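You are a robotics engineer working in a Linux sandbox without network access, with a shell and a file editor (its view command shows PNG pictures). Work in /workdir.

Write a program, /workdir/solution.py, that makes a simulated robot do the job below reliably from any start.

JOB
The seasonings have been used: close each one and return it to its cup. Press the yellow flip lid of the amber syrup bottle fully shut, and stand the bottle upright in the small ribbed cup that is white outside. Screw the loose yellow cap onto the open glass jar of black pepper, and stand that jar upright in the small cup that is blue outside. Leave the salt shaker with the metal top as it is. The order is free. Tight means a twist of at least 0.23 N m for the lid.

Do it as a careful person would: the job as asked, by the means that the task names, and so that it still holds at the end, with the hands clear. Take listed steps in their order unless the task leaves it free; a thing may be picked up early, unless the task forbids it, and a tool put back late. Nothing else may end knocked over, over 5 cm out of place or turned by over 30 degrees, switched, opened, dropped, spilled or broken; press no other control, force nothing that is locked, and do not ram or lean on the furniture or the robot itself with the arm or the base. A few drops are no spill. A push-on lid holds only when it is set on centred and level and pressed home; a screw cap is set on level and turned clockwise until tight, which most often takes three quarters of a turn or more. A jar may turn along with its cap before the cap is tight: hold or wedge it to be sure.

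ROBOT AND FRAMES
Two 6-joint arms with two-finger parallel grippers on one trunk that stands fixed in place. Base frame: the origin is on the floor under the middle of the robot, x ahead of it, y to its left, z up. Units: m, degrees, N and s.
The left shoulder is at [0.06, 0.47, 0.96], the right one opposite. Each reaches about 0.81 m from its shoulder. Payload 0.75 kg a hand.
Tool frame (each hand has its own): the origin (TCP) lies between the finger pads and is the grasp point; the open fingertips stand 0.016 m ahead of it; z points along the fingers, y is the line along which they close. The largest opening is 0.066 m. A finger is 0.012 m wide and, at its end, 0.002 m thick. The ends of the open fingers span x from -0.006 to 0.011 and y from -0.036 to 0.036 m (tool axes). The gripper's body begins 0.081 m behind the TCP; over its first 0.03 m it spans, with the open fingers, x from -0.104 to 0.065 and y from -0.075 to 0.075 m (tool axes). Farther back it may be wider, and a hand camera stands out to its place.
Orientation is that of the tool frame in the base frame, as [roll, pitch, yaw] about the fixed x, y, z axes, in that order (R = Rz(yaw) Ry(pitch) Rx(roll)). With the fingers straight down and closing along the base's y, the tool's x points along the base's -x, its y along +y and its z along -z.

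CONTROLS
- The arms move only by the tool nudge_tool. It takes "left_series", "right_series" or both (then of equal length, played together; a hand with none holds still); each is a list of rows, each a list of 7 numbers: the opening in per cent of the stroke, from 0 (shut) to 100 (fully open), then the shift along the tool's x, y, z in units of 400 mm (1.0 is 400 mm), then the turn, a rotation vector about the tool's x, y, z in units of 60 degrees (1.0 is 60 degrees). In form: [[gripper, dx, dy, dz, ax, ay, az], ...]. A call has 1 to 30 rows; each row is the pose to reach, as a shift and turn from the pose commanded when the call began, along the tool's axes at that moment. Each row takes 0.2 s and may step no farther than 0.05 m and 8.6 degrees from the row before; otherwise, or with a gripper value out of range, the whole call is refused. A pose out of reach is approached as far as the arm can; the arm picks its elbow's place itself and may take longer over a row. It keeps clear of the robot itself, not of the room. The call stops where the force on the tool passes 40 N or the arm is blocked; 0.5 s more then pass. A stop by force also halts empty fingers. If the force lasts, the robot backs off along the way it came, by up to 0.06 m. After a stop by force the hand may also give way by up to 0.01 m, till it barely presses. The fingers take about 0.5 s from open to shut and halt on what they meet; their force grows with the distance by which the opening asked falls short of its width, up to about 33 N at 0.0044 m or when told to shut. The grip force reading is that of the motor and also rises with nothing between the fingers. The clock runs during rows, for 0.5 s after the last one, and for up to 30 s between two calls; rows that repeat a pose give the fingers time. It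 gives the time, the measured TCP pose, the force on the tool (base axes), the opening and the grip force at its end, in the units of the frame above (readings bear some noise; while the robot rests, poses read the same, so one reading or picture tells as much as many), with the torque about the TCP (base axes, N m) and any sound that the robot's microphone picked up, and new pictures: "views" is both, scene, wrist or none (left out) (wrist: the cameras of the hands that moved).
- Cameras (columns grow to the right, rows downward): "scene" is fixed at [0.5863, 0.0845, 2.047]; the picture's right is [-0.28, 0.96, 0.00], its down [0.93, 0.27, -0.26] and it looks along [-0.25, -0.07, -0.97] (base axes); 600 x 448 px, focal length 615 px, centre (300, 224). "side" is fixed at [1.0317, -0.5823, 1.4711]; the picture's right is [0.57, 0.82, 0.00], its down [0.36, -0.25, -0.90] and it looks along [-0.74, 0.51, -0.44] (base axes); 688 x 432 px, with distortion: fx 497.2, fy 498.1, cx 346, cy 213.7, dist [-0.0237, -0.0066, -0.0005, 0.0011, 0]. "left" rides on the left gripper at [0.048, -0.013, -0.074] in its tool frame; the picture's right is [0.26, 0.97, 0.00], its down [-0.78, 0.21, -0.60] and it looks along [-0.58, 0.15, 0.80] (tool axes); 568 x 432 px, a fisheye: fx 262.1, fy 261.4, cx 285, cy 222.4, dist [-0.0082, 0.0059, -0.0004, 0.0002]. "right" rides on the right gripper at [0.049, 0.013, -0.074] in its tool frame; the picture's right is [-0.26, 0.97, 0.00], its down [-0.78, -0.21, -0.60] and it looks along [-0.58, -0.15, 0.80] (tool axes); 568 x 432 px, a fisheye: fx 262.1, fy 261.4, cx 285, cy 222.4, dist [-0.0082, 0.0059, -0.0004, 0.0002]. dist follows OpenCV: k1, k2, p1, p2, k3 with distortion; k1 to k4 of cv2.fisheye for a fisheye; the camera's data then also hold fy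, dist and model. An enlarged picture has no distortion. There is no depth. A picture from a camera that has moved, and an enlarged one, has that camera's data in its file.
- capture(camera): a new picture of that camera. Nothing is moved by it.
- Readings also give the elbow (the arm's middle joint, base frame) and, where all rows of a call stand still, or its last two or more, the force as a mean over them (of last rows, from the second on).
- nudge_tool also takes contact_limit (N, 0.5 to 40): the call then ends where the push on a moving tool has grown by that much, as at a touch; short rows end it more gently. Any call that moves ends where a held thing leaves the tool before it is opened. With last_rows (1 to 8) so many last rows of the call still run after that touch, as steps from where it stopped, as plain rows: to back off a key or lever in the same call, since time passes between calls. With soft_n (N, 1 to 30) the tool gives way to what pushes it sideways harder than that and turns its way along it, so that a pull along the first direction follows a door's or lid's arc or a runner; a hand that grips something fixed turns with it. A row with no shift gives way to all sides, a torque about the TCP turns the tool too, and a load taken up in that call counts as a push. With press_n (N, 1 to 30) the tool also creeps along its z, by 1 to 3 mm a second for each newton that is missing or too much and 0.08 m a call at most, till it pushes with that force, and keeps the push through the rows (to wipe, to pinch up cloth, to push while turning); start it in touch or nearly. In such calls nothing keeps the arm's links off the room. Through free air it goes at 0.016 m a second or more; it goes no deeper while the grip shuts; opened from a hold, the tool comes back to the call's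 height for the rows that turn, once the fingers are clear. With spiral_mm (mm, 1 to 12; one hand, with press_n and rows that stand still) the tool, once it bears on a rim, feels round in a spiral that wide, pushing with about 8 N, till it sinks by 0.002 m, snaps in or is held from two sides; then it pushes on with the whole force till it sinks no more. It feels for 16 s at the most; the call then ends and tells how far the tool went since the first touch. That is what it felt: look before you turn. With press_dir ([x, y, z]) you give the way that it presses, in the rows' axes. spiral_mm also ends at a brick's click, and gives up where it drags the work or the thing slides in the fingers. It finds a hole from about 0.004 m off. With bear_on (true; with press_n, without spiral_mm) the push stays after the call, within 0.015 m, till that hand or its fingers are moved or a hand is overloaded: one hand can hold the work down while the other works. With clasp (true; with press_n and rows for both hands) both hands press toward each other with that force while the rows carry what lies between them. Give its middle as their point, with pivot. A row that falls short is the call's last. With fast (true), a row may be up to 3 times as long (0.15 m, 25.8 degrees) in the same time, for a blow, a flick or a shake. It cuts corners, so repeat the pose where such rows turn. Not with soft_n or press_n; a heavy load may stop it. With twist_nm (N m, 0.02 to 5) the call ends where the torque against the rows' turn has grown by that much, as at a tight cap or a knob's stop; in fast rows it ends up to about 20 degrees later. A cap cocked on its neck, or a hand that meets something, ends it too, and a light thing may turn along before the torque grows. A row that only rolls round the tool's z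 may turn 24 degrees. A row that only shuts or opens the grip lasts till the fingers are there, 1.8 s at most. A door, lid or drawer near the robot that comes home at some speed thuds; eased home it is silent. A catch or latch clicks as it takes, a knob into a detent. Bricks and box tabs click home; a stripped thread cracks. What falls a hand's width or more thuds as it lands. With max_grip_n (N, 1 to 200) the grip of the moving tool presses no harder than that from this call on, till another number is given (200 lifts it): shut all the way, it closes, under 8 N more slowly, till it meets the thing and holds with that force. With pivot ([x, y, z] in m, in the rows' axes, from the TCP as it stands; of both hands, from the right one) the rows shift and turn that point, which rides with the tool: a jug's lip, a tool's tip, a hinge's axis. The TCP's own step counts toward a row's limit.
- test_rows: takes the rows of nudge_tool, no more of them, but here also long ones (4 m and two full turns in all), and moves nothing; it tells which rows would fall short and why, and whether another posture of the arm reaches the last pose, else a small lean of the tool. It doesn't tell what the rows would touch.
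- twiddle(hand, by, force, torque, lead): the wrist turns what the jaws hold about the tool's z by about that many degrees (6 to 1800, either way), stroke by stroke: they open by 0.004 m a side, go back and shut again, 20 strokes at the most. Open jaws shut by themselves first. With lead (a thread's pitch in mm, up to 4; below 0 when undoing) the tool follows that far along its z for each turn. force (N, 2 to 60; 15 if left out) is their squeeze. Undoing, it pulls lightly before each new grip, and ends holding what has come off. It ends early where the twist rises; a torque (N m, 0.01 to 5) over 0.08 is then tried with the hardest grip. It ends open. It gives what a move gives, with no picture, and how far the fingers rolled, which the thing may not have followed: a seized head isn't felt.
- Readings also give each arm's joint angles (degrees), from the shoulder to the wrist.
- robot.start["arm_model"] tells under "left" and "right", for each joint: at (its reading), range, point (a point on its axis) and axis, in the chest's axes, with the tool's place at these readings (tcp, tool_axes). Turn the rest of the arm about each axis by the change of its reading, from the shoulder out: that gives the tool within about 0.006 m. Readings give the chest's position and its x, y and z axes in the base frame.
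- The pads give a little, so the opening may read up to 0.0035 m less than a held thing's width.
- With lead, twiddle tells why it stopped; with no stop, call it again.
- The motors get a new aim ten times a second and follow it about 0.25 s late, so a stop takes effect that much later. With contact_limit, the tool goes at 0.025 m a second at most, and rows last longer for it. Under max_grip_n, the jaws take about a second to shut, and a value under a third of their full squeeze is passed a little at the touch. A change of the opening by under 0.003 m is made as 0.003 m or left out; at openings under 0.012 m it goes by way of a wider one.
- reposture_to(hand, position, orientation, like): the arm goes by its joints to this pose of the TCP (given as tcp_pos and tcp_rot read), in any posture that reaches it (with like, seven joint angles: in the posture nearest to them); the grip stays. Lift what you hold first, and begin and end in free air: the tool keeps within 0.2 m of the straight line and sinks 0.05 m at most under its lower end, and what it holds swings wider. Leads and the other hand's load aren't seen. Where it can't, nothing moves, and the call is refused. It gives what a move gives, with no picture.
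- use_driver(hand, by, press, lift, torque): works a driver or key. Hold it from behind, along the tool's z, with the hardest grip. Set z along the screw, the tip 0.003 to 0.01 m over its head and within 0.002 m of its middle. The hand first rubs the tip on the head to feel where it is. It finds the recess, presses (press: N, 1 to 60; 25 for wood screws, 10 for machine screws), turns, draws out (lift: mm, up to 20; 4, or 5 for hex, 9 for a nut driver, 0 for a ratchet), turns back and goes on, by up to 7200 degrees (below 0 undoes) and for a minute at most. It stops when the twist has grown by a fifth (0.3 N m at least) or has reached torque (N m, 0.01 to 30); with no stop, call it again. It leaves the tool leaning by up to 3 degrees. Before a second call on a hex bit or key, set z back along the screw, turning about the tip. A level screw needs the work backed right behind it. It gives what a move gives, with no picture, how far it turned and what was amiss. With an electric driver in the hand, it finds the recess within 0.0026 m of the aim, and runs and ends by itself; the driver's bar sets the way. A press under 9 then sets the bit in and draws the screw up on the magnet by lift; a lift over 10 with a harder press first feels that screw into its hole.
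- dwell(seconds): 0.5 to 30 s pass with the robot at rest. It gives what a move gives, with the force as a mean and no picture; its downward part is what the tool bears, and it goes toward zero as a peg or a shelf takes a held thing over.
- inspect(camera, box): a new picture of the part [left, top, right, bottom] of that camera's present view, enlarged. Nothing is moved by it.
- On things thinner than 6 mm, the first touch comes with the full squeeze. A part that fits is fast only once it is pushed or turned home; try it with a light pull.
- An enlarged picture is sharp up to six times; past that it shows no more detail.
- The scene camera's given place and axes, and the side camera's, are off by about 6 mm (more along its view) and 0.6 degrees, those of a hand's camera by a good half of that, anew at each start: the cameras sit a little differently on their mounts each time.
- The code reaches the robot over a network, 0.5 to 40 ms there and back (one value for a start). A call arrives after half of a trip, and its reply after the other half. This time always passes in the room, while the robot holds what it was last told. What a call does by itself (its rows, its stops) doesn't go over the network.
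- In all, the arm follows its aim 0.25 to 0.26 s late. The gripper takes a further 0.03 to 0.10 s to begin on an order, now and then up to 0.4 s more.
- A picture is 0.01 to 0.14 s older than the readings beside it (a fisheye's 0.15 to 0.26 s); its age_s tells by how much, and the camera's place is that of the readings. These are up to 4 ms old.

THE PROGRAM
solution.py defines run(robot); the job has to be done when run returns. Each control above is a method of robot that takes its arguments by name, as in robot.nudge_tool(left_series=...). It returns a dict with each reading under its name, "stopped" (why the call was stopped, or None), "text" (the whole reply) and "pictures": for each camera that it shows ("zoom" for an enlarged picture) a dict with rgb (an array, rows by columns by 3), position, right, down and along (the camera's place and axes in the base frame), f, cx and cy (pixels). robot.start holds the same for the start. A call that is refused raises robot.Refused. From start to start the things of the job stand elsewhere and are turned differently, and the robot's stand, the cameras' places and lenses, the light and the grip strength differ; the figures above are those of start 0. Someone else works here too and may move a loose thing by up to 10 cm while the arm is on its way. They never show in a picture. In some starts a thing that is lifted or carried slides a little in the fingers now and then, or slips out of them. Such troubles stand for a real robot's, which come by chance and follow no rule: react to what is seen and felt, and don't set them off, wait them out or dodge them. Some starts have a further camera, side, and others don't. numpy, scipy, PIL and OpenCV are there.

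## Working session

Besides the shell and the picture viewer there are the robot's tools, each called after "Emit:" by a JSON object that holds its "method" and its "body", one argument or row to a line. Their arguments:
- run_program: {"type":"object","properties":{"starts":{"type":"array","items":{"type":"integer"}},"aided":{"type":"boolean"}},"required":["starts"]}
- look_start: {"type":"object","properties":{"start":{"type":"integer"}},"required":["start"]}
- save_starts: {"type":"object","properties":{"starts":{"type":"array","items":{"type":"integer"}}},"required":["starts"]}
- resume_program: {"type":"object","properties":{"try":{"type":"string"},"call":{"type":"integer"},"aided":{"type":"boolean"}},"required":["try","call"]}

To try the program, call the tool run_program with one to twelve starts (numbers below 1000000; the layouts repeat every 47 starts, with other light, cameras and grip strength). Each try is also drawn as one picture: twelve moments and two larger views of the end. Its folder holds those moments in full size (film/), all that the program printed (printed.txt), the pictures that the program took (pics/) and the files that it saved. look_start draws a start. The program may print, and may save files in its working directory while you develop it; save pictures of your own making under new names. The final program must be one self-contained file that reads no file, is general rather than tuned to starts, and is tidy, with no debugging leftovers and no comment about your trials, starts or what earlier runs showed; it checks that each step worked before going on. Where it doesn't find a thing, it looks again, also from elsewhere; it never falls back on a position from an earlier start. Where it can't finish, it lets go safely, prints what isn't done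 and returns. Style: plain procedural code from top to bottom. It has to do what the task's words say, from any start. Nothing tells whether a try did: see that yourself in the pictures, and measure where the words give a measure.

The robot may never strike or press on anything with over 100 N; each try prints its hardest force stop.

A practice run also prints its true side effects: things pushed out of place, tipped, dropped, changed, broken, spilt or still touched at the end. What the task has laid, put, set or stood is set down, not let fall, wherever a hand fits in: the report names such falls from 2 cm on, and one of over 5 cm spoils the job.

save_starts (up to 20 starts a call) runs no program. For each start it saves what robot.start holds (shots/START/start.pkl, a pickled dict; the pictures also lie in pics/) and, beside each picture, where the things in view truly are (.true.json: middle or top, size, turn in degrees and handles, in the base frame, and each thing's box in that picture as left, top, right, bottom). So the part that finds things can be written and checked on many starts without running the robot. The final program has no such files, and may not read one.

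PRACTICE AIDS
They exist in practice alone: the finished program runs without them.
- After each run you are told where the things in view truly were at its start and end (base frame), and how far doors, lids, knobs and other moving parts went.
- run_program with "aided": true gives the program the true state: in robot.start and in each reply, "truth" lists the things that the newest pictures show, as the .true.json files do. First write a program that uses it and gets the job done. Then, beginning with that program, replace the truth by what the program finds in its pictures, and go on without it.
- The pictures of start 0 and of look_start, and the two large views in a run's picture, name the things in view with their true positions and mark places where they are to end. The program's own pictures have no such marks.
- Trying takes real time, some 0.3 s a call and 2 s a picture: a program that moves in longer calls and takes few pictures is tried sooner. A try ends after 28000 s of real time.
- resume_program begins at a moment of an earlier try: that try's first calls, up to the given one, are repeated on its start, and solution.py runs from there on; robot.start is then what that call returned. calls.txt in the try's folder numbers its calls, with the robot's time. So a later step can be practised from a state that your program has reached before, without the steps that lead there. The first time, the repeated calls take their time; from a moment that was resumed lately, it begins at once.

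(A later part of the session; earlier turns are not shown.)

```bash
cd /workdir; cat src/d_task.py src/e_lid.py src/g_cap.py src/h_run.py
```

```text
# ---------------------------------------------------------------- finding the things

# Places above the counter to look from, for the left hand: the tool's position, its heading and its tilt.
LOOKOUTS = [((0.37, 0.36, 1.19), -10, 20), ((0.36, 0.21, 1.19), -50, 30), ((0.34, 0.13, 1.19), -22, 27)]
FURTHER_LOOKOUTS = [((0.36, 0.54, 1.19), 5, 20), ((0.47, 0.40, 1.19), -25, 28), ((0.46, 0.24, 1.19), -35, 36),
                    ((0.38, 0.07, 1.19), -45, 40)]


def forget(name):
    """Take a thing out of the filter, so that it is sought anew; a tight cap is sought with its jar."""
    name = 'jar' if name == 'cap' and 'cap' in world['done'] else name
    world['lost'].add(name)
    if name == 'cap':
        world['done'].discard('cap on')
    for rider in riders(name):
        del world['things'][rider]


def refit(views):
    """Fit the filter afresh to these pictures, beginning for each camera with the one that leads to the best fit."""
    for name in BULK:
        if name in world['things'] and not world['things'][name]['parent']:
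            stand(name, pose_of(name))
    for name, sigma in ERRORS.items():
        reset_block(name, sigma)
    for camera in ('scene', *SIDE):
        own = [view for view in views if view['camera'] == camera]
        x, covariance, tries = world['x'], world['P'], []
        for first in range(min(len(own), 4)):
            world['x'], world['P'] = x.copy(), covariance.copy()
            fitted = [dict(observe(view)) for view in own[first:] + own[:first]]
            tries.append((sum(sum(view['found'].values()) for view in fitted), first, fitted, world['x'], world['P']))
        _, first, fitted, world['x'], world['P'] = max(tries, key=lambda result: result[0])
        for view, best in zip(own[first:] + own[:first], fitted):
            view.update(best)


def review(views):
    """Fit the filter to these pictures, and forget what most of them miss."""
    refit(views)
    for name in reversed(BULK):
        if name in world['things'] and name not in world['done']:
            if sum(name in view['found'] for view in views) < sum(name in view['missed'] for view in views):
                forget(name)


def identify(views):
    """Find the things in these pictures, first those with a telling colour; the cap may also sit on the jar."""
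    review(views)
    for name in ('bottle', 'cap', 'blue cup', 'white cup', 'jar', 'shaker'):
        known = name in world['things'] or name == 'cap' and 'cap on' in world['done']
        fresh = not known and detect([view for view in views if view['camera'] in SIDE or name == 'white cup' and view['found']], name)
        if name == 'bottle' and name in world['things'] and 'lid' not in world['done']:
            find_lid(views)
        if fresh:
            review(views)
    if 'jar' in world['things'] and 'cap' not in world['things']:
        seat_cap()
        review(views)


def look_from(lookouts):
    views = []
    for hand, side in SIDE.items():
        for position, heading, tilt in lookouts:
            travel(hand, hand_pose(np.multiply(position, (1, side, 1)), side * heading * DEG, tilt * DEG), 0.04)
            views.append(shoot(hand))
        travel(hand, HOME)
    return views


def side_view(hand, place):
    """A picture of a place from a hand: from as near as it can come if it is free, else from where it is."""
    if riders(hand):
        return shoot(hand)
    around, options = surroundings(hand), []
    around['other'] = around['other'][0], around['other'][1] + 0.04
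    for distance in np.arange(0.15, 0.5, 0.05):
        for heading in bearing(hand, place) + np.array([-30, 0, 30]) * DEG:
            pose = hand_pose((*(place - distance * turn(2, heading)[:, 0])[:2], 1.18), heading, 20 * DEG)
            options.append((strain(hand, [pose], around) + 10 * distance, pose))
    travel(hand, *cheapest(options, f'the {hand} hand has nowhere to look from'))
    view = shoot(hand)
    travel(hand, HOME)
    return view


def counter_edge(views):
    """How far ahead the counter surely begins: at the straight edge that the views show, else at the nearest thing."""
    nearest = min((place_of(name)[0] - BULK[name][0][0] for name in BULK if name in world['things']), default=0.5)
    ahead = np.arange(0.23, max(nearest, 0.23) + 0.01, 0.002)
    lines = np.stack(np.meshgrid(ahead, np.arange(-0.6, 0.6, 0.01), COUNTER, indexing='ij'), -1)[:, :, 0]
    total = weight = 0
    for view in views:
        points = apply(inverse(camera_pose(view, world['x'])), lines)
        places, distances = pixels(view, points), np.linalg.norm(points, axis=2)
        along = np.gradient(places, axis=1)
        layer = np.rint(np.arctan2(along[..., 0], -along[..., 1]) * 16 / np.pi).astype(int) % 16
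        seen = (sample(view['robot'], places) > distances) & (points[..., 2] > 0.3 * distances)
        scores = (sample(view['edges'], places, layer) * seen).sum(1) / np.maximum(seen.sum(1), 1)
        shown = ramp(seen.sum(1), 10, 30)
        total, weight = total + maximum_filter1d(scores, 5) * shown, weight + shown
    scores = total / np.maximum(weight, 1.5)
    return ahead[scores > 0.85 * scores.max()].max() if scores.max() > 0.4 else nearest


def survey():
    """Look the counter over with all cameras, and again from elsewhere if a thing is not found."""
    for hand in SIDE:
        travel(hand, HOME)
    for name in sorted(world['lost']):
        forget(name)
    scene = observe(shoot('scene'))
    for name in ('bottle', 'cap', 'blue cup'):
        if name not in world['things'] and not world['done']:
            detect([scene], name)
    views = [scene]
    for lookouts in (LOOKOUTS, FURTHER_LOOKOUTS):
        views += look_from(lookouts)
        identify(views)
        if all(name in world['things'] for name in BULK):
            break
    world['edge'] = counter_edge(views)


def check_place(name, planned):
    if np.linalg.norm(place_of(name) - planned[:3, 3]) > 0.015:
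        raise Trouble(f'the {name} has moved')


def confirm(camera, name, planned):
    """Make sure in a new picture that a thing is still about where the plan has it."""
    if not set(riders(name)) & set(look(camera)):
        world['lost'].add(name)
        raise Trouble(f'the {name} is not where it was')
    check_place(name, planned)


def draw_near(hand, pose, name, gap=0.025):
    """Go to a pose next to a thing, with a look before the last stretch in case something has been moved."""
    planned = pose_of(name)
    travel(hand, pose, gap, share=0.7)
    look('scene')
    look(hand)
    check_place(name, planned)
    travel(hand, pose, gap)


def least_cost(options):
    return min((option[0] for option in options), default=np.inf)


def cheapest(options, complaint):
    cost, *choice = min(options, key=lambda option: option[0], default=(np.inf,))
    if cost == np.inf:
        raise Trouble(complaint)
    return choice


# ---------------------------------------------------------------- the flip lid

def lid_at(opening):
    """The pose of the lid if it were swung to this opening."""
    return pose_of('lid') @ frame(rotation=turn(0, np.arctan2(-pose_of('lid')[2, 1], pose_of('lid')[2, 2]) - opening))


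def lid_stroke(rotation):
    """Poses in which the shut fingers push the lid down, and how far the fingertip has to stand off it."""
    edges = finger(1, 0, FINGER)
    edges = np.vstack([np.linspace(edges[i], edges[j], 24) for i, j in ((1, 9), (3, 11), (0, 4), (2, 6))])
    edges = np.r_[edges, edges * (1, -1, 1)] @ rotation.T
    tip = rotation @ (0.006, 0, 0.0168)
    poses, worst = [], 0
    for opening in np.linspace(lean_of('lid') + 12 * DEG, 0, 13):
        lid = lid_at(opening)
        position = apply(lid, (0, -0.027, 0.0095)) - tip
        x, y, z = apply(inverse(lid), edges + position).T
        off = np.max(0.0095 - z[np.hypot(x, y + 0.0195) < 0.021])
        poses.append(frame(position + off * lid[:3, 2], rotation))
        worst = max(worst, off)
    return poses, worst


def shutting():
    """The ways of shutting the lid: their cost, the hand and its rotation."""
    options = []
    for hand in SIDE:
        around = dict(surroundings(hand, ('bottle', 'lid'), alone=True), opening=0)
        for tilt in range(10, 81, 10):
            for swing in range(-60, 61, 20):
                rotation = hand_pose(UP, bearing(hand, place_of('bottle')) + swing * DEG, tilt * DEG)[:3, :3]
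                poses, off = lid_stroke(rotation)
                cost = strain(hand, [shifted(poses[0], 0.035 * UP), *poses[::4], shifted(poses[-1], -0.02 * UP)], around)
                options.append((cost + off / 0.01 + tilt / 60 + abs(swing) / 60, hand, rotation))
    return options


def measure_lid(hand, *expected):
    """How far the lid stands open in a new picture."""
    del world['things']['lid']
    view = shoot(hand)
    seen = look(hand, view)
    find_lid([view], *expected)
    if not {'bottle', 'lid'} & {*seen, *observe(view)['found']}:
        raise Trouble('the bottle is not where it was')
    return lean_of('lid')


def shut_lid():
    need('bottle')
    if least_cost(shutting()) == np.inf:
        move_to('bottle', free_places('bottle', 0.05)[:20])
    hand, rotation = cheapest(shutting(), 'neither hand reaches the lid')
    planned, opening = pose_of('lid'), lean_of('lid')
    draw_near(hand, shifted(lid_stroke(rotation)[0][0], 0.035 * UP), 'bottle', 0.015)
    if abs(measure_lid(hand, inverse(pose_of('bottle')) @ planned) - opening) > 20 * DEG or apart(place_of('lid'), planned[:3, 3]) > 0.015:
        raise Trouble('the lid is not as it was')
    planned = pose_of('bottle')
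    set_grip(hand, 0)
    settle(hand, shifted(lid_stroke(rotation)[0][0], 0.02 * UP), 0.003)
    confirm(hand, 'bottle', planned)
    poses = lid_stroke(rotation)[0]
    settle(hand, poses[0], 0.003)
    heard = glide(hand, *poses[1:], step=0.004)
    for force in (8, 14, 20):
        heard += press(hand, force, 8)['text']
        if 'click' in heard:
            break
    settle(hand, shifted(poses[-1], 0.025 * UP), 0.008)
    set_grip(hand, STROKE)
    loosen('bottle', spread((0.002, 0.002, 0), (0, 0, 2)))
    if 'click' in heard:
        shut = measure_lid(hand, lid_pose(0)) < 8 * DEG
    else:
        shut = measure_lid(hand) < 4 * DEG and opening < 8 * DEG
    if not shut:
        raise Trouble('the lid has not shut')
    put_thing('lid', lid_pose(0), spread(0.0002, 0.1), 'bottle')


# ---------------------------------------------------------------- the screw cap

# One hand holds the jar from the side while the other turns the cap from above, a stroke at a time.
HOLD_TILT, SWEEP = 80 * DEG, 120 * DEG
SNUG, TIGHT = 0.2, 0.42


def holding(hand, place):
    """The cost and heading of the best way to hold the jar at a place."""
    return stance(hand, 'jar', place, HOLD_TILT, 0, room_for(hand, 'jar', 'cap'))


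def turning(hand, place, held_from):
    """The cost and first heading of the best stroke on which the hand's camera stays off the holding hand."""
    around, options = room_for(hand, 'jar', 'cap'), []
    for heading in held_from + np.arange(-10, 131, 20) * DEG:
        poses = [grip_pose('cap', place + SEAT * UP, heading - back, 0) for back in np.linspace(0, SWEEP, 5)]
        cost = strain(hand, [backed(poses[0], GRIPS['cap'][2])] + poses, around)
        options.append((cost + abs(wrap(heading - SWEEP / 2 - bearing(hand, place))) / 2, heading))
    return min(options)


def capping(hand, start, place):
    """The ways for a hand to carry the cap from its start onto the jar, if that stood at this place."""
    options = []
    for tilt in np.arange(0, 41, 10) * DEG:
        cost, heading = stance(hand, 'cap', start, tilt, LOW, room_for(hand, 'cap'))
        if cost < np.inf:
            cost += stance(hand, 'cap', place + SEAT * UP, tilt, 0.045, room_for(hand, 'cap', 'jar'))[0]
            options.append((cost + 3 * tilt, hand, tilt, heading))
    return options


def work_cost(hand, place):
    """How ill a place for the jar suits, if this hand is to turn the cap."""
    if apart(place, shoulder(hand)) > 0.56:
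        return np.inf
    cost, held_from = holding(OTHER[hand], place)
    if cost < np.inf:
        cost += turning(hand, place, held_from)[0]
    if cost < np.inf and 'cap on' not in world['done']:
        cost += min(least_cost(capping(hand, place_of('cap'), place)), 6)
    return cost


def place_jar():
    """See to it that the jar stands where both hands can work on it; give the hand that is to turn the cap."""
    need('jar', 'cap')
    staying = min(work_cost(hand, place_of('jar')) for hand in SIDE)
    places = free_places('jar', 0.035)
    costs = [min(work_cost(hand, place) for hand in SIDE) if abs(place[1]) < 0.3 else np.inf for place in places]
    move_to('jar', [places[index] for index in np.argsort(costs)[:8] if costs[index] + 1.5 < staying])
    return cheapest([(work_cost(hand, place_of('jar')), hand) for hand in SIDE], 'there is no room to cap the jar')[0]


def hold_jar(hand):
    if world['things']['jar']['parent'] != hand:
        heading, = cheapest([holding(hand, place_of('jar'))], f'the {hand} hand cannot hold the jar')
        grasp(hand, 'jar', heading, HOLD_TILT)


def cap_on_jar():
    """Where the cap is as seen from the jar's foot."""
    return (inverse(pose_of('jar')) @ pose_of('cap'))[:3, 3]


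def cap_is_down():
    """Whether the cap has gone over the neck, where the thread holds it."""
    return 'jar' in world['things'] and cap_on_jar()[2] < SEAT + 0.006 and np.linalg.norm(cap_on_jar()[:2]) < 0.006


def put_cap_on():
    hand = place_jar()
    holder = OTHER[hand]
    direct = least_cost(capping(hand, place_of('cap'), place_of('jar')))
    move_to('cap', (place for place in free_places('cap', 0.04)[:200 * (direct > 6)]
                    if least_cost(capping(hand, place, place_of('jar'))) < 4))
    pick('cap', capping(hand, place_of('cap'), place_of('jar')))
    approach(hand, 'cap', place_of('jar') + (SEAT + 0.045) * UP)
    heading = hover(hand, 'cap', place_of('jar') + SEAT * UP, 0.045, 'jar')
    check_hold(hand, 'cap')
    hold_jar(holder)
    for _ in range(3):
        for height, within in ((0.02, 0.004), (0.01, 0.002), (0.005, 0.001)):
            settle(hand, standing_pose(hand, 'cap', apply(pose_of('jar'), (RIM + height) * UP), heading), within)
            check_hold(hand, 'cap')
            look(holder)
        glide(hand, standing_pose(hand, 'cap', apply(pose_of('jar'), (RIM - 0.004) * UP), heading), step=0.002)
        press(hand, 3)
        for options in ({}, {'spiral_mm': 3}):
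            if cap_on_jar()[2] > SEAT + 0.003:
                press(hand, 4, **options)
        check_hold(hand, 'cap')
        look(holder)
        if cap_is_down():
            seat_cap()
            back_off(hand, 'cap')
            confirm(holder, 'cap', pose_of('cap'))
            return
    raise Trouble('the cap does not go onto the jar')


def tighten(hand):
    """Wind the gripped cap on by small steps; tell whether the twist got well past tight."""
    for _ in range(20):
        twist_now = nudge(hand, [np.array([0, 0, 0, 0, 0, 2.5 * DEG])] * 3)[hand + '_moment'][2]
        if twist_now > TIGHT:
            return True
    return False


def screw_cap():
    """Turn the cap clockwise, stroke by stroke, until it is snug, and then tighten it."""
    holder = world['things']['jar']['parent'] or OTHER[place_jar()]
    hand = OTHER[holder]
    hold_jar(holder)
    held_from = np.arctan2(pose_of(holder)[1, 2], pose_of(holder)[0, 2])
    heading, = cheapest([turning(hand, place_of('jar'), held_from)], f'the {hand} hand cannot turn the cap')
    reach_round(hand, 'cap', heading, 0)
    wound, snug, tight = true_joints(hand)[5], False, False
    for _ in range(12):
        clamp(hand, 'cap')
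        tight = snug and tighten(hand)
        if tight:
            break
        if not snug:
            reply = press(hand, 3, 20, SWEEP, twist_nm=SNUG)
        snug = not snug and ('torque' in (reply['stopped'] or '') or reply[hand + '_moment'][2] > SNUG)
        set_grip(hand, 0.054)
        joints = true_joints(hand)
        play(hand, joint_steps(joints, np.r_[joints[:5], wound], 0.03))
        confirm(hand, 'cap', pose_of('cap'))
        settle(hand, grip_pose('cap', place_of('cap'), heading, 0), 0.002)
    back_off(hand, 'cap')
    loosen('cap', spread((0, 0, 0.002), 2))
    confirm(holder, 'cap', pose_of('cap'))
    if not tight:
        raise Trouble('the cap does not get tight')
    travel(hand, HOME)
    release(holder, 'jar', COUNTER)
    confirm(holder, 'jar', pose_of('jar'))
    travel(holder, HOME)


# ---------------------------------------------------------------- the job

def park(hand, name, at_once):
    """Stand a held thing at the nearest free place; if it is low already, or has to go at once, right where it is."""
    if not holds(hand):
        world['lost'].add(name)
        release(hand, name, COUNTER)
    elif name == 'cap' and place_of(name)[2] > COUNTER + SEAT / 2 and cap_is_down():
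        seat_cap()
    elif at_once or place_of(name)[2] < COUNTER + CUP_FLOOR + 0.004:
        sink(hand, name, COUNTER)
        release(hand, name, COUNTER)
    else:
        if clearance(hand, true_joints(hand), surroundings(hand)) < 0.01:
            settle(hand, shifted(pose_of(hand), 0.04 * UP), 0.005)
        study_hold(hand, name)
        set_down(hand, name, nearest_place(hand, name))


def free_hands():
    """Put down whatever is held, the jar last, and withdraw both arms."""
    for hand in sorted(SIDE, key=lambda hand: 'jar' in riders(hand)):
        for at_once in (False, False, True):
            for name in [name for name, thing in world['things'].items() if thing['parent'] == hand]:
                try:
                    park(hand, name, at_once)
                except Trouble as trouble:
                    print(f'Putting down: {trouble}')
        if riders(hand):
            raise Trouble(f'the {hand} hand cannot put its load down')
        set_grip(hand, STROKE)
        if clearance(hand, true_joints(hand), surroundings(hand)) < 0.01:
            back_off(hand, 'cap')
        travel(hand, HOME)


# Each step with its name, what it does and what it has to follow.
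STEPS = [('lid', shut_lid, None),
         ('bottle', lambda: stow('bottle'), 'lid'),
         ('cap on', put_cap_on, None),
         ('cap', screw_cap, 'cap on'),
         ('jar', lambda: stow('jar'), 'cap')]
UNDONE = {'lid': "the bottle's lid is not shut", 'bottle': 'the bottle is not in the white cup',
          'cap': "the jar's cap is not tight", 'jar': 'the jar is not in the blue cup'}


def run(robot):
    begin(robot)
    failures, ready = {name: 0 for name, _, _ in STEPS}, False
    while True:
        open_steps = [(name, step) for name, step, after in STEPS
                      if name not in world['done'] and failures[name] < 4 and (after is None or after in world['done'])]
        if not open_steps:
            break
        name, step = open_steps[0]
        try:
            if not ready:
                free_hands()
                survey()
                ready = True
            else:
                step()
                world['done'].add(name)
        except (Trouble, robot.Refused) as trouble:
            print(f'Starting afresh: {trouble}')
            failures[name] += 1
            ready = False
    try:
        free_hands()
    except (Trouble, robot.Refused) as trouble:
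        print(f'Cannot withdraw: {trouble}')
    for name, complaint in UNDONE.items():
        if name not in world['done']:
            print(f'Not done: {complaint}')
```

```bash
cd /workdir; cat dev/harness.py; cat dev/build.sh; cat dev/pr.sh; cat dev/brief.py; cat dev/exp_drop.py; ls dev
```

```text
"""Development wrapper: logs calls, draws overlays, keeps checkpoints."""
import sys,pickle,time,traceback,os,copy
sys.path.insert(0,'/workdir/dev')
import numpy as np,cv2
import sol
from sol import *
from off import draw,true_poses,NAMES
np.set_printoptions(precision=1,suppress=True,linewidth=220)
H={'n':0,'T':{},'log':[],'f':None,'pic':0}
def say(*a):
    print('[%d]'%H['n'],*a,file=H['f'],flush=True)
def fmt(v,k=1,p=1): return '('+' '.join('%.*f'%(p,a*k) for a in v)+')'
class Spy:
    def __init__(s,r): s._r=r; s.start=r.start; s.Refused=r.Refused
    def __getattr__(s,k):
        f=getattr(s._r,k)
        def g(**a):
            r=f(**a); H['n']+=1
            if 'truth' in r: H['truth']=r['truth']; true_poses(r['truth'],H['T'])
            H['log'].append((k,a,{x:y for x,y in r.items() if x not in('truth',)}))
            if 'left_tcp_pos' in r:
                sol.world['reading']=r
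                h=a.get('hand') or ('left' if 'left_series' in a else 'right')
                o=' '.join(f'{x}={y}' for x,y in a.items() if 'series' not in x and x not in('hand','press_dir'))
                P=sol.pose_of(h); head=r['text'].split('\n'); extra=[l for l in head if not l.startswith(('left','right','chest','time','taken'))]
                say(k[:5],h[0],len(a.get(h+'_series',[])),o or '',fmt(P[:3,3],1000),'F',fmt(r[h+'_ft_force'],1,0),'Mz',r[h+'_moment'][2],'j6 %d'%r[h+'_joint angles'][-1],'w%.1f'%(1000*r[h+'_gripper_width']),' | '.join(e for e in extra if not e.startswith('stopped:')).replace('the commanded pose is now the measured one','')[:300])
            return r
        return g
def errors(names=None):
    out=''
    for n in names or sol.world['things']:
        if n in H['T'] and not sol.world['things'][n]['parent']:
            e=(sol.place_of(n)-H['T'][n][:3,3])*1000; out+=' %s%s'%(n[:2],fmt(e[:2]))
    return out
MID={'bottle':0.083,'jar':0.05,'cap':0.009}
def held_errors():
    if 'truth' not in H: return ''
    W=sol.world['things']; L=H['truth']['things'] if isinstance(H['truth'],dict) else H['truth']
    off=[(sol.place_of(n)-H['T'][n][:3,3])[:2] for n in W if n in H['T'] and not W[n]['parent']]
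    off=np.r_[np.median(off,0),0] if off else np.zeros(3); out=''
    for t in L:
        n=NAMES.get(t['name'])
        if n in MID and n in W and 'centre' in t and (W[n]['parent'] or t.get('tilt',0)>1):
            P=sol.pose_of(n); out+=' HELD %s%s tilt %.0f/%d'%(n,fmt(apply(P,MID[n]*UP)-t['centre']-off,1000,0),np.arccos(min(1,P[2,2]))/DEG,t.get('tilt',0))
    return out
_observe=sol.observe; _detect=sol.detect; _make=sol.make_view
def make_view(c,p):
    v=_make(c,p); v['n']=H['n']; return v
_search=sol.search; _track=sol.track; _stand=sol.stand; N=[]
def search(v,name,x,P,**k):
    r=_search(v,name,x,P,**k)
    if r[1]>0.25: N.append(f'{name} {r[0]:.2f}/{r[1]:.1f}')
    return r
def track(v,names):
    N.clear(); r=_track(v,names); v.setdefault('tries',[]).append((sum(r[0].values()),list(N))); return r
def stand(name,pose,*a):
    N.append(f'\n      ?{name}@{pose[0, 3]:.3f},{pose[1, 3]:.3f},{np.arccos(min(pose[2,2],1))/DEG:.0f}'); return _stand(name,pose,*a)
sol.search=search; sol.track=track; sol.stand=stand
def observe(v):
    v['tries']=[]; _observe(v); notes=max(v['tries'],key=lambda t:t[0])[1]
    say('LOOK',v['n'],v['camera'],' '.join(notes).replace(' cup','').replace('0.','.'),'| err',errors(),held_errors())
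    cv2.imwrite(H.get('dir','.')+'/o_%03d_%s.jpg'%(v['n'],v['camera']),draw(v,v['found']))
    return v
def detect(views,name,*a,**k):
    N.clear(); t=time.time(); r=_detect(views,name,*a,**k)
    say('DETECT',name,r,errors([name]) if r else '','%.1fs'%(time.time()-t),' '.join(N).replace(' '+name+' ',' ').replace('0.','.')); return r
sol.observe=observe; sol.detect=detect; sol.make_view=make_view
def checkpoint(tag):
    pickle.dump((H['n'],{k:v for k,v in sol.world.items() if k!='robot'},H['T']),open('cp_%s.pkl'%tag,'wb')); say('CHECKPOINT',tag)
def restore(robot,path):
    H['n'],w,H['T']=pickle.load(open(path,'rb')); sol.world.update({'lost':set(),**w},robot=robot,reading=robot.start)
def go(robot,f):
    __import__('shutil').copy('/workdir/dev/sol.py','sol.py'); H['f']=open('log.txt','w'); spy=Spy(robot); H['log'].append(('start',{},robot.start))
    if 'truth' in robot.start: true_poses(robot.start['truth'],H['T'])
    sol.print=lambda *a:(print(*a),say('PRINT',*a))
    try: f(spy)
    except Exception: traceback.print_exc(limit=-3,file=sys.stdout); say(traceback.format_exc())
    pickle.dump((H['log'],H['T']),open('log.pkl','wb')); H['f'].close()
def offline(run,tag):
    """Load a checkpoint with the reading that went with it."""
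    import types
    L,T=pickle.load(open(f'/workdir/runs/{run}/log.pkl','rb'))
    H['f']=sys.stdout; H['n'],w,H['T']=pickle.load(open(f'/workdir/runs/{run}/cp_{tag}.pkl','rb'))
    sol.world.update(w); return L

def tru(name):
    L=H['truth']['things'] if isinstance(H['truth'],dict) else H['truth']
    t=[t for t in L if NAMES.get(t['name'])==name and 'centre' in t]
    return (fmt(t[0]['centre'],1000,0)+' yaw %d tilt %d'%(t[0].get('yaw',0),t[0].get('tilt',0))) if t else '-'
def rep(*names):
    for n in names:
        P=sol.pose_of(n); say('  EST',n,fmt(apply(P,(0,0,{'bottle':0.083,'jar':0.05,'cap':0.009}.get(n,0.023))),1000),'up',fmt(P[:2,2],1/DEG),'TRUE',tru(n))

def traced(module,name):
    f=getattr(module,name)
    def g(*a,**k):
        say('>>',name,*[x if isinstance(x,str) else '%.0f'%(x/DEG) for x in a if isinstance(x,(str,float))]); r=f(*a,**k)
        if name in('measure_lid',): say('   =',r/DEG)
        return r
    setattr(module,name,g)
for _n in ('survey','free_hands','grasp','hover','lower','release','set_down','measure_lid','park','reach_round','move_to','stand_up','side_view','study_hold'): traced(sol,_n)
def _step(name,f):
    def g():
        say('STEP',name); checkpoint('%s_%d'%(name.replace(' ',''),H['n'])); f()
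    return g
sol.STEPS[:]=[(n,_step(n,f),a) for n,f,a in sol.STEPS]
#!/bin/bash
cd /workdir; cat src/[a-z]_*.py > dev/sol.py
#!/bin/bash
cd /workdir; date
for d in runs/$1_*; do p=$(cat $d/printed.txt | tr '\n' ';' | cut -c1-400); [ -n "$p" ] && echo "== $d: $p"; done
python dev/q10.py runs/$1_* | grep -v "missing \[\] {} \[\]" | cut -c1-300; grep -c look_on runs/$1_*/log.txt | grep -v ':0'; python dev/q9.py runs/$1_*
import sys,re,glob
# brief view of logs: steps, troubles, sounds, stops
for d in sys.argv[1:]:
    print('==',d.split('/')[-1]); last=''
    out=[]
    for l in open(d+'/log.txt'):
        l=l.rstrip()
        if re.search(r'STEP|PRINT|heard|stopped|Error|File "|>> (grasp|park|move_to)|   =',l):
            out.append(re.sub(r' +',' ',re.sub(r'F \(.*?\) ','',l))[:170].replace('stopped in row','stop').replace('the torque grew by the amount asked','torque').replace('>> ','').replace('STEP ','#'))
    print(' ; '.join(out))
import harness,sol
from sol import *
def f(robot):
    rng=np.random.default_rng(int(robot.start['pictures']['scene']['rgb'].sum())%100000)
    inner=sol.lower_into_cup; done=set()
    def g(hand,name,cup):
        if name in done: return inner(hand,name,cup)
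        done.add(name)
        lean=rng.choice([-1,1])*rng.uniform(25,35)*DEG; sw=rng.uniform(-15,15)*DEG
        if np.arccos(-pose_of(hand)[2,2])>60*DEG: lean=-abs(lean)
        harness.say('DROP',name,lean/DEG)
        P=shifted(pose_of(hand),-0.04*UP)
        for a in (lean,-lean,lean*0.7):
            try: sol.glide(hand,P@twist((0,0,0,0,a,sw))); break
            except Trouble as t: harness.say(t)
        sol.set_grip(hand,STROKE,rest=5); sol.glide(hand,backed(pose_of(hand),0.03)); sol.set_grip(hand,0)
        raise Trouble('test: let go')
    sol.lower_into_cup=g
    su=sol.stand_up
    def s(name):
        harness.checkpoint('lying%s_%d'%(name,harness.H['n'])); harness.rep(name) if 'truth' in harness.H else 0; su(name)
    sol.stand_up=s
    sol.run(robot)
__pycache__
a.png
b.png
brief.py
build.sh
ed.py
exp.py
exp_drop.py
exp_full.py
exp_lying.py
expo.py
f_37_left.png
f_37_right.png
f_t0_left.png
f_t0_right.png
f_t5_left.png
f_t5_right.png
fing.py
fit0.py
fv.py
harness.py
hy.py
kin0.py
layouts.pkl
lib0.py
lib1.py
m_scene0.png
m_scene1.png
m_side0.png
m_side1.png
mo.py
mock.py
mont.py
o.txt
off.py
ov.py
poses.pkl
pr.sh
q1.py
q10.py
q2.py
q3.py
q4.py
q5.py
q6.py
q7.py
q8.py
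q9.py
rect.py
rep.py
replay.py
rows41.pkl
sol.py
sol_041.py
stub.py
summ.py
sv.py
t1.py
t10.py
t11.py
t12.py
t13.py
t14.py
t15.py
t16.py
t17.py
t18.py
t19.py
t2.py
t20.py
t21.py
t3.py
t4.py
t5.py
t6.py
t7.py
t8.py
t9.py
```

```bash
cd /workdir; cat src/b_vision.py
```

```text
# ---------------------------------------------------------------- pictures

def camera_frame(picture):
    axes = np.c_[picture['right'], picture['down'], picture['along']]
    return frame(picture['position'], Rotation.from_matrix(axes).as_matrix())


def camera_pose(view, x):
    name = view['camera']
    given = pose_of(name, x, view['arms']) @ twist(x[BLOCK['shot']]) @ world['mount'][name] if name in SIDE else view['frame']
    return given @ twist(x[BLOCK[name]])


def pixels(view, points):
    """Where points given in the camera's axes fall in the picture."""
    k = view.get('dist')
    if view.get('model') == 'fisheye':
        off = np.hypot(points[..., 0], points[..., 1]) + 1e-9
        angle = np.arctan2(off, points[..., 2])
        square = np.minimum(angle * angle, 3)
        scale = angle * (1 + square * (k[0] + square * (k[1] + square * (k[2] + square * k[3])))) / off
        u, v = points[..., 0] * scale, points[..., 1] * scale
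    else:
        depth = np.maximum(points[..., 2], 1e-3)
        u, v = points[..., 0] / depth, points[..., 1] / depth
        if k is not None:
            square = np.minimum(u * u + v * v, 2)
            scale = 1 + square * (k[0] + square * (k[1] + square * k[4]))
            u, v = (u * scale + 2 * k[2] * u * v + k[3] * (square + 2 * u * u),
                    v * scale + 2 * k[3] * u * v + k[2] * (square + 2 * v * v))
    return np.stack([view['cx'] + view['f'] * u, view['cy'] + view.get('fy', view['f']) * v], -1)


def make_view(camera, picture):
    """A picture with its edges, its colours and the arms' state when it was taken."""
    view = dict(picture, camera=camera, frame=camera_frame(picture), arms={hand: arm_state(hand) for hand in SIDE})
    if camera in SIDE and picture.get('model') == 'fisheye':
        view['arms'][camera] = (view['frame'] @ inverse(world['mount'][camera]), *view['arms'][camera][1:])
    image = cv2.GaussianBlur(picture['rgb'].astype(np.float32) / 255, (0, 0), 0.7)
    grey = image[::4, ::4].reshape(-1, 3)
    grey = grey[grey.min(1) >= 0.75 * grey.max(1)]
    white = np.median(grey[grey.sum(1) >= np.percentile(grey.sum(1), 75)], axis=0) + 1e-3
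    image = np.clip(image / white * 0.85, 0, 1).astype(np.float32)
    lab = cv2.cvtColor(image, cv2.COLOR_RGB2Lab) * np.float32([0.8, 1.2, 1.2])
    view['slopes'] = cv2.Sobel(lab, cv2.CV_32F, 1, 0) / 8, cv2.Sobel(lab, cv2.CV_32F, 0, 1) / 8
    xx, xy, yy = (np.einsum('ijk,ijk->ij', view['slopes'][a], view['slopes'][b]) for a, b in ((0, 0), (0, 1), (1, 1)))
    strength = np.sqrt(np.hypot(xx - yy, 2 * xy))
    strength = strength ** 2 / (strength ** 2 + 1.0 ** 2)
    direction = np.arctan2(2 * xy, xx - yy)
    layers = [strength * ramp(np.cos(direction - k * np.pi / 8), 0.6, 0.95) for k in range(16)]
    view['edges'] = np.stack([cv2.GaussianBlur(layer.astype(np.float32), (0, 0), 0.8) for layer in layers])
    hue, saturation, value = cv2.split(cv2.cvtColor(image, cv2.COLOR_RGB2HSV))
    strong = ramp(saturation, 0.2, 0.45) * ramp(value, 0.15, 0.3) * ramp(hue, 75, 65)
    view['amber'], view['yellow'] = strong * ramp(hue, 18, 26), strong * ramp(hue, 35, 41)
    view['blue'] = cv2.dilate(ramp(abs(hue - 222), 35, 22) * ramp(saturation, 0.1, 0.28) * ramp(value, 0.1, 0.2), np.ones((3, 3)))
    view['dark'] = ramp(value, 0.6, 0.35) * (1 - view['blue'] * ramp(saturation, 0.3, 0.5))
    view['pale'] = ramp(value, 0.15, 0.3) * ramp(saturation, 0.35, 0.2) * (1 - view['blue'])
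    view['white'] = view['pale'] * ramp(value, 0.3, 0.5)
    view['rim'] = np.ones(value.shape, bool)
    rows, columns = np.indices(value.shape)
    inner = (slice(3, -3), slice(3, -3))
    view['rim'][inner] = (np.hypot(columns - view['cx'], rows - view['cy']) > 1.1 * view['f'])[inner] & (view.get('model') == 'fisheye')
    return view


def sample(image, places, *layer):
    column = np.clip(np.rint(places[..., 0]).astype(np.int32), 0, image.shape[-1] - 1)
    row = np.clip(np.rint(places[..., 1]).astype(np.int32), 0, image.shape[-2] - 1)
    return image[(*layer, row, column)]


def outline(view, points, count=None):
    """Points spread along the outline of a convex solid that is given in the camera's axes."""
    axis = unit(points.mean(0))
    across = unit(np.cross(axis, (0.6, 0.8, 0.01)))
    flat = points @ np.c_[across, np.cross(axis, across)] / np.maximum(points @ axis, 1e-3)[:, None]
    hull = cv2.convexHull(np.float32(flat * 1000), returnPoints=False)[:, 0]
    hull = np.r_[hull, hull[0]]
    length = np.r_[0, np.cumsum(np.linalg.norm(np.diff(flat[hull], axis=0), axis=1))]
    count = count or int(np.clip(length[-1] * view['f'] / 3, 24, 120))
    stops = (np.arange(count) + 0.5) * length[-1] / count
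    return np.stack([np.interp(stops, length, points[hull, i]) for i in range(3)], 1)


def normals_of(places):
    along = unit(np.roll(places, -1, 0) - np.roll(places, 1, 0))
    normals = np.c_[along[:, 1], -along[:, 0]]
    return normals * np.sign(np.sum(normals * (places - places.mean(0))))


def cover(view, depth, points, margin):
    """Enter a solid, given in the camera's axes, into a map of the nearest distances."""
    if unit(points)[:, 2].max() > 0.3 and unit(points.mean(0))[2] > 0:
        mask = np.zeros(depth.shape, np.uint8)
        border = np.int32(np.clip(np.rint(pixels(view, outline(view, points, 60))), -9999, 9999))
        cv2.fillPoly(mask, [border], 1)
        cv2.polylines(mask, [border], True, 1, margin)
        np.minimum(depth, np.linalg.norm(points.mean(0)) - 0.01, out=depth, where=mask > 0)


def robot_depth(view, x):
    """How far from the camera the robot hides what lies behind it, pixel by pixel."""
    depth = np.where(view['rim'], 0, 9).astype(np.float32)
    to_camera = inverse(camera_pose(view, x))
    for hand, (_, joints, opening) in view['arms'].items():
        tool = to_camera @ pose_of(hand, x, view['arms'])
        for sign in (1, -1):
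            for sections in (FINGER, FINGER_ROOT):
                cover(view, depth, apply(tool, finger(sign, opening, sections)), 7)
        if hand != view['camera']:
            centres, radii = arm_balls(hand, joints + x[BLOCK[hand + ' joints']], opening)
            centres = apply(to_camera, centres)
            for centre, place, radius in list(zip(centres, pixels(view, centres), radii))[10:]:
                distance = np.linalg.norm(centre)
                if centre[2] > 0.3 * distance:
                    mask = cv2.circle(np.zeros(depth.shape, np.uint8), np.int32(place), int(view['f'] * radius / distance + 3), 1, -1)
                    np.minimum(depth, distance - radius, out=depth, where=mask > 0)
    return depth


def hiding(view, x, name):
    """The nearest distances of all that may hide this thing, or this hand's fingers."""
    depth = np.where(view['rim'], 0, 9).astype(np.float32) if name in SIDE else view['robot'].copy()
    for other in world['things']:
        if other != name:
            for points in solids_of(view, x, other)[:1 if name == 'cap' and other in lineage(name) else None]:
                cover(view, depth, points, 3)
    return depth


# ---------------------------------------------------------------- matching outlines

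def relative(view, x, name):
    return inverse(camera_pose(view, x)) @ pose_of(name, x, view['arms'])


def solids_of(view, x, name):
    pose = relative(view, x, name)
    return [apply(pose, points) for points in PARTS[name]]


def sensitivity(view, x, name):
    """How a thing shifts and turns in the camera's axes with each number of the state."""
    blocks = {view['camera'], 'shot'}
    for link in lineage(name) + [view['camera']] * (view['camera'] in SIDE):
        blocks |= {link + ' joints', link + ' foot'} if link in SIDE else {link}
    undo = inverse(relative(view, x, name))
    change = np.zeros((6, len(x)))
    for block in blocks:
        for i in range(BLOCK[block].start, BLOCK[block].stop):
            moved = x.copy()
            moved[i] += 1e-6
            step = relative(view, moved, name) @ undo
            change[:, i] = np.r_[step[:3, 3], step[2, 1], step[0, 2], step[1, 0]] / 1e-6
    return change


def solid_marks(view, solids, count=None):
    """The outline points of solids that the others leave free, with their normals in the picture and their weights."""
    borders = [outline(view, points, count) for points in solids]
    places = [pixels(view, border) for border in borders]
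    whole = [i for i, points in enumerate(solids) if len(points) != 40]
    marks = []
    for i, (border, place) in enumerate(zip(borders, places)):
        keep = np.ones(len(border), bool)
        for j in whole:
            if j != i and i in whole and np.linalg.norm(solids[j].mean(0)) < np.linalg.norm(solids[i].mean(0)) + 0.01:
                polygon = np.float32(places[j])
                keep &= np.array([cv2.pointPolygonTest(polygon, point, True) < -1.5 for point in place.tolist()])
        spacing = np.linalg.norm(place - np.roll(place, 1, 0), axis=1)
        marks.append((border[keep], normals_of(place)[keep], np.clip(spacing[keep] / 3, 1, 1 if count else 4)))
    return [np.concatenate(column) for column in zip(*marks)]


def marks_of(view, x, name):
    """The marks of a thing, or of the tips of a hand's fingers."""
    if name in PARTS:
        return solid_marks(view, solids_of(view, x, name))
    pose = relative(view, x, name)
    marks = solid_marks(view, [apply(pose, finger(sign, view['arms'][name][2], FINGER)) for sign in (1, -1)], 160)
    keep = apply(inverse(pose), marks[0])[:, 2] > -0.008
    return [column[keep] for column in marks]


def pixel_slopes(view, points):
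    """How points move in the picture as they shift and turn in the camera's axes: N x 2 x 6."""
    here = pixels(view, points)
    steps = [points + 1e-6 * axis for axis in np.eye(3)] + [points + 1e-6 * np.cross(axis, points) for axis in np.eye(3)]
    return np.stack([(pixels(view, step) - here) / 1e-6 for step in steps], 2)


def match(view, looks, pose, marks, depth, slopes, steps):
    """For each step along the slopes: how well the picture shows the marks there, and the share that is in sight."""
    points, normals, weights = marks
    distances = np.linalg.norm(points, axis=1)
    moves = (np.float32(steps) @ np.float32(slopes.reshape(-1, steps.shape[1]).T)).reshape(len(steps), -1, 2)
    moved = np.float32(pixels(view, points)) + moves
    seen = (sample(depth, moved) > distances) & (points[:, 2] > 0.1 * distances)
    layer = np.rint(np.arctan2(normals[:, 1], normals[:, 0]) * 16 / np.pi).astype(int) % 16
    score = (sample(view['edges'], moved, layer) * seen) @ weights / (seen @ weights + 1e-9) * ramp(seen.mean(1), 0, 0.4)
    for colour, probes, low, high in looks:
        probes = apply(pose, probes)
        moved = np.float32(pixels(view, probes)) + moves.mean(1, keepdims=True)
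        free = sample(depth, moved) > np.linalg.norm(probes, axis=1)
        score = score * ramp(((sample(view[colour], moved) * free).sum(1) + (low + high) / 2) / (free.sum(1) + 1), low, high)
    return score, seen.mean(1)


def search(view, name, x, covariance, coloured=True):
    """Seek a thing as far off as the filter allows: its score, its share in sight, and the filter with it found."""
    marks = marks_of(view, x, name)
    depth = hiding(view, x, name)
    if len(marks[0]) < 12 or unit(marks[0])[:, 2].mean() < 0.35:
        return 0, 0, x, covariance
    change = sensitivity(view, x, name)
    values, vectors = np.linalg.eigh(covariance)
    root = vectors * np.sqrt(np.maximum(values, 0))
    slopes = pixel_slopes(view, marks[0])
    across = np.einsum('na,nak->nk', marks[1], slopes) @ change @ root / np.sqrt(len(slopes))
    sizes, modes = np.linalg.svd(across, full_matrices=False)[1:]
    modes = root @ modes[:4].T
    slopes = slopes @ change @ modes
    looks, pose = LOOKS[name] if coloured else (), relative(view, x, name)
    in_sight = match(view, looks, pose, marks, depth, slopes, np.zeros((1, 4)))[1][0]
    if in_sight < 0.25:
        return 0, in_sight, x, covariance
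    centre, spans = np.zeros(4), np.minimum(3.5 * sizes[:4], 80)
    for limits in ((40, 40, 1, 0), (5, 5, 5, 2), (2, 2, 2, 2)):
        counts = np.minimum(np.ceil(spans / 1.0 - 0.3), limits).astype(int)
        pitch = spans / np.maximum(counts, 1) * (counts > 0)
        steps = centre + np.stack(np.meshgrid(*[np.arange(-n, n + 1) for n in counts]), -1).reshape(-1, 4) * pitch / sizes[:4]
        scores, shares = match(view, looks, pose, marks, depth, slopes, steps)
        best = np.argmax(scores * np.exp(-0.012 * np.sum(steps ** 2, 1)))
        centre = steps[best]
        spans = np.where(counts > 0, pitch * np.where(counts > 2, 2.0, 1.0), spans)
    known = sizes[:4] ** 2 / (sizes[:4] ** 2 + 0.7 ** 2)
    return scores[best], min(in_sight, shares[best]), x + modes @ centre, covariance - modes * known @ modes.T


def edge_offsets(view, places, normals):
    """The strength of edges across the outline at small offsets from it, peaks only."""
    offsets = np.arange(-4, 4.01, 0.25)
    probe = np.float32(places[:, None] + offsets[:, None] * normals[:, None])
    u, v = (cv2.remap(slope, probe[..., 0], probe[..., 1], cv2.INTER_CUBIC) for slope in view['slopes'])
    nu, nv = normals[:, 0, None, None], normals[:, 1, None, None]
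    strength = np.maximum(np.linalg.norm(u * nu + v * nv, axis=2) - np.linalg.norm(u * nv - v * nu, axis=2), 0)
    strength[:, 1:-1] *= (strength[:, 1:-1] >= strength[:, :-2]) & (strength[:, 1:-1] > strength[:, 2:])
    strength[:, [0, -1]] = 0
    return offsets, strength ** 2 / (strength ** 2 + 1.5 ** 2) * strength ** 0.3


def refine(view, names, x):
    """Update the filter with the outlines of these things, beginning at the state x."""
    changes = {name: sensitivity(view, x, name) for name in names}
    depths = {name: hiding(view, x, name) for name in names}
    for width in (1.8, 1.3, 1.0, 0.8, 0.8):
        information, pull = np.zeros_like(world['P']), np.zeros_like(x)
        for name in names:
            points, normals, _ = marks_of(view, x, name)
            places, distances = pixels(view, points), np.linalg.norm(points, axis=1)
            scale = view['f'] / distances.mean() / 1000
            offsets, strength = edge_offsets(view, places, normals)
            strength *= np.exp(-0.5 * (offsets / (width * max(1, 0.5 * scale))) ** 2) * (sample(depths[name], places) > distances)[:, None]
            total = strength.sum(1)
            blur = np.hypot(3 if name in CLEAR and view['camera'] == 'scene' else 0.4, ROUGHNESS.get(name, 0.1) * scale)
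            weights = np.diag(total / (total + 0.3) * 24 / len(points) / (1.5 * blur) ** 2)
            angles = np.arctan2(normals[:, 1], normals[:, 0])
            shared = blur * np.c_[0.8 * np.ones(len(points)), 0.5 * normals, 0.7 * np.cos(2 * angles), 0.7 * np.sin(2 * angles)]
            weighted = weights @ shared
            weights -= weighted @ np.linalg.solve(np.eye(5) + shared.T @ weighted, weighted.T)
            rows = np.einsum('na,nak->nk', normals, pixel_slopes(view, points)) @ changes[name]
            information += rows.T @ weights @ rows
            pull += rows.T @ weights @ ((strength @ offsets) / (total + 1e-9))
        covariance = np.linalg.solve(np.eye(len(x)) + world['P'] @ information, world['P'])
        x = world['x'] + covariance @ (pull + information @ (x - world['x']))
    world['x'], world['P'] = x, (covariance + covariance.T) / 2


def scan(view, name, solids, depth, spot, span, *looks):
    """The best score and pose of solids that stand on the bare counter near a spot."""
    to_camera = inverse(camera_pose(view, world['x']))
    middle = apply(to_camera @ spot, solids[0].mean(0))
    if unit(middle)[2] < 0.45 or not 0.09 < np.linalg.norm(middle) < 0.003 * view['f'] or sample(view['rim'], pixels(view, middle)):
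        return 0, spot
    marks = solid_marks(view, [apply(to_camera @ spot, points) for points in solids], 36)
    slopes = pixel_slopes(view, marks[0])[:, :, :3] @ to_camera[:3, :2]
    counts = np.minimum(np.ceil(span * np.linalg.norm(slopes.mean(0), axis=0) / 1.3), 12).astype(int)
    steps = np.stack(np.meshgrid(*[np.linspace(-span, span, 2 * n + 1) for n in counts]), -1).reshape(-1, 2)
    ground = ('white', rings((0, 1000 * BULK[name][0][0] + 10))[::3], 0.15, 0.35)
    scores, shares = match(view, [*LOOKS[name], *looks, ground], to_camera @ spot, marks, depth, slopes, steps)
    scores *= ramp(shares, 0.3, 0.7)
    return scores.max(), shifted(spot, (*steps[scores.argmax()], 0))


def candidates(view, name, around):
    """The likeliest poses of a thing on the counter, all over it or around a place."""
    depth = hiding(view, world['x'], name)
    spots = [frame((x, y, COUNTER)) for x in np.arange(0.26, 0.75, 0.04) for y in np.arange(-0.68, 0.7, 0.04)
             if around is None or np.hypot(x - around[0], y - around[1]) < 0.15]
    shapes = [[points @ turn(2, yaw) for points in PARTS[name]] for yaw in np.arange(3 if name == 'bottle' else 1) * 60 * DEG]
    hits = sorted((scan(view, name, solids, depth, spot, 0.02) for spot in spots for solids in shapes), key=lambda hit: -hit[0])
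    taken = [(place_of(other)[:2], 0.75 * (BULK[name][0][0] + BULK[other][0][0])) for other in world['things']
             if other in BULK and name not in lineage(other) and other not in view['missed']]
    poses = []
    for score, pose in hits:
        if score > 0.4 * CONVINCING[name] and len(poses) < 2 and all(np.linalg.norm(pose[:2, 3] - place) > gap for place, gap in taken):
            taken.append((pose[:2, 3], 0.03))
            if name == 'bottle':
                turned = [pose @ frame(rotation=turn(2, yaw)) for yaw in np.arange(18) * 10 * DEG]
                pose = max((scan(view, name, PARTS[name], depth, spot, 0.008) for spot in turned), key=lambda hit: hit[0])[1]
            poses.append(pose)
    return poses


def heel_of(name):
    """The point of its bottom edge on which a fallen thing rests."""
    return np.array([0, PARTS[name][0][:, 1].min(), 0])


def fallen_candidates(view, name):
    """The likeliest poses of a closed thing that has fallen: lying on the counter, or standing or leaning in its cup."""
    heel, top, depth = heel_of(name), YELLOW_TOP[name] * UP, hiding(view, world['x'], name)
    grid = np.stack(np.meshgrid(np.arange(world['edge'], 0.74, 0.004), np.arange(-0.7, 0.7, 0.004), COUNTER - heel[1]), -1)[:, :, 0]
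    points = apply(inverse(camera_pose(view, world['x'])), grid)
    places = pixels(view, points)
    shown = cv2.blur(sample(view['yellow'], places) * (sample(depth, places) > np.linalg.norm(points, axis=2)), (5, 5))
    for x, y, radius, _ in cylinders(None, riders(name)):
        shown[np.hypot(grid[..., 0] - x, grid[..., 1] - y) < radius + 0.005] = 0
    peaks = (shown > 0.4) & (shown == cv2.dilate(shown, np.ones((9, 9))))
    spots = [frame(point) @ frame(rotation=turn(2, yaw) @ turn(0, 90 * DEG)) @ frame(-top)
             for point in grid[peaks][np.argsort(-shown[peaks])[:12]] for yaw in np.arange(45) * 8 * DEG]
    if CUP_OF[name] in world['things']:
        floor = place_of(CUP_OF[name]) + CUP_FLOOR * UP
        for yaw in np.arange(24) * 15 * DEG:
            spots.append(frame(floor, turn(2, yaw)))
            spots += [frame(floor, turn(2, yaw)) @ frame((0, 0.038 * np.tan(lean) - 0.041, 0), turn(0, lean)) @ frame(-heel)
                      for lean in np.array([18, 30, 42, 54]) * DEG]
    solids = PARTS[name] + [PARTS['cap'][0] + SEAT * UP] * (name == 'jar')
    yellow = ('yellow', rings((0, 10))[::4] * (1, 1, 0) + top, 0.3, 0.7)
    hits = sorted((scan(view, name, solids, depth, spot, 0.016, yellow) for spot in spots), key=lambda hit: -hit[0])
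    return [pose for score, pose in hits[:3] if score > 0.4 * CONVINCING[name]]


def lid_pose(opening, facing=0):
    return frame(rotation=turn(2, facing)) @ frame(HINGE, turn(0, -opening))


def vote(name, score, share):
    """How far a match speaks for or against a pose."""
    return (score - CONVINCING[name] - 0.05) * ramp(share, 0.45, 0.85)


def find_lid(views, *expected):
    """Enter the lid on the side of the bottle and at the opening that these pictures bear out best."""
    poses = [*expected] + [lid_pose(opening, facing) for facing in (0, np.pi) for opening in np.arange(0, 151, 10) * DEG]
    votes = 0.2 * (np.arange(len(poses)) < len(expected))
    for view in views:
        world['things'].pop('lid', None)
        reset_block('lid', spread(0.0002, (2, 0.1, 0.1)))
        x, covariance = search(take_up(view), 'bottle', world['x'], world['P'])[2:]
        for index, pose in enumerate(poses):
            world['things']['lid'] = {'base': pose, 'parent': 'bottle'}
            votes[index] += vote('lid', *search(view, 'lid', x, covariance)[:2])
    put_thing('lid', poses[votes.argmax()], spread(0.0002, (4, 0.1, 0.1)), 'bottle')


def seat_cap():
    put_thing('cap', frame(SEAT * UP), spread((0.0005, 0.0005, 0.002), 1), 'jar')
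    world['done'].add('cap on')
    world['lost'].discard('cap')


def stand(name, pose, doubt=0.008):
    """Enter a thing as resting at about this pose, with what sits on it."""
    upward = pose[2, :3] ** 2
    put_thing(name, pose, spread(0.0002 + doubt * (1 - upward), 0.1 + 1000 * doubt * upward * (1, 1, name == 'bottle')))
    if name == 'jar' and 'cap on' in world['done'] and 'cap' not in world['things']:
        seat_cap()
    if name == 'bottle' and 'lid' in world['done'] and 'lid' not in world['things']:
        put_thing('lid', lid_pose(0), spread(0.0002, 0.1), 'bottle')


def detect(views, name, around=None):
    """Seek a thing in these pictures and enter it where they agree that it is; tell whether they do."""
    before = dict(world['things']), world['x'].copy(), world['P'].copy()
    best = 0.06, None, None
    fallen = name in world['lost'] and (name == 'bottle' or name == 'jar' and 'cap on' in world['done'])
    for pose in [pose for view in views for pose in candidates(view, name, around) + (fallen_candidates(view, name) if fallen else [])]:
        stand(name, pose)
        votes = [sum(vote(part, *search(view, part, world['x'], world['P'])[:2]) for part in riders(name) if part != 'lid')
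                 for view in views]
        if sum(votes) > best[0]:
            best = sum(votes), views[np.argmax(votes)], pose
    world['things'], world['x'], world['P'] = before
    _, view, pose = best
    if view is None:
        return False
    world['lost'].discard(name)
    stand(name, pose)
    x = search(view, 'cap' if 'cap' in riders(name) else name, world['x'], world['P'])[2]
    loosen(name, spread(0.1 * (pose[2, :3] ** 2 < 0.01), 0))
    refine(view, [part for part in riders(name) if part != 'lid'], x)
    return True


def telling(name):
    """Whether a known thing's colour shows from wherever it is seen; that of a cup or of a held jar does not."""
    return name in ('bottle', 'lid', 'cap') or name in CLEAR and not world['things'][name]['parent']


def track(view, names):
    """Seek the things one after the other; give the scores of those found, those missed, and the state."""
    x, covariance, found, missed = world['x'], world['P'], {}, []
    for name in names:
        score, share, *filtered = search(view, name, x, covariance, coloured=telling(name))
        if score > CONVINCING.get(name, 0.5):
            found[name] = score * share
            x, covariance = filtered
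        elif share > 0.6:
            missed.append(name)
    return found, missed, x


def take_up(view):
    """Make ready to match things in this picture."""
    reset_block('shot', ERRORS['shot'])
    view['robot'] = robot_depth(view, world['x'])
    return view


def observe(view):
    """Update the filter with the known things in a picture; a scene picture that misses most of them tells nothing."""
    take_up(view)
    names, tries = [name for name in PARTS if name in world['things']], []
    for first in range(max(len(names), 1)):
        tries.append(track(view, [view['camera']] * (view['camera'] in SIDE) + names[first:] + names[:first]))
        if not tries[-1][1]:
            break
    view['found'], view['missed'], x = max(tries, key=lambda result: sum(result[0].values()))
    if view['camera'] == 'scene' and len(view['missed']) >= len(view['found']):
        view['found'], view['missed'], x = {}, [], world['x']
    refine(view, list(view['found']), x)
    view['robot'] = robot_depth(view, world['x'])
    return view
```

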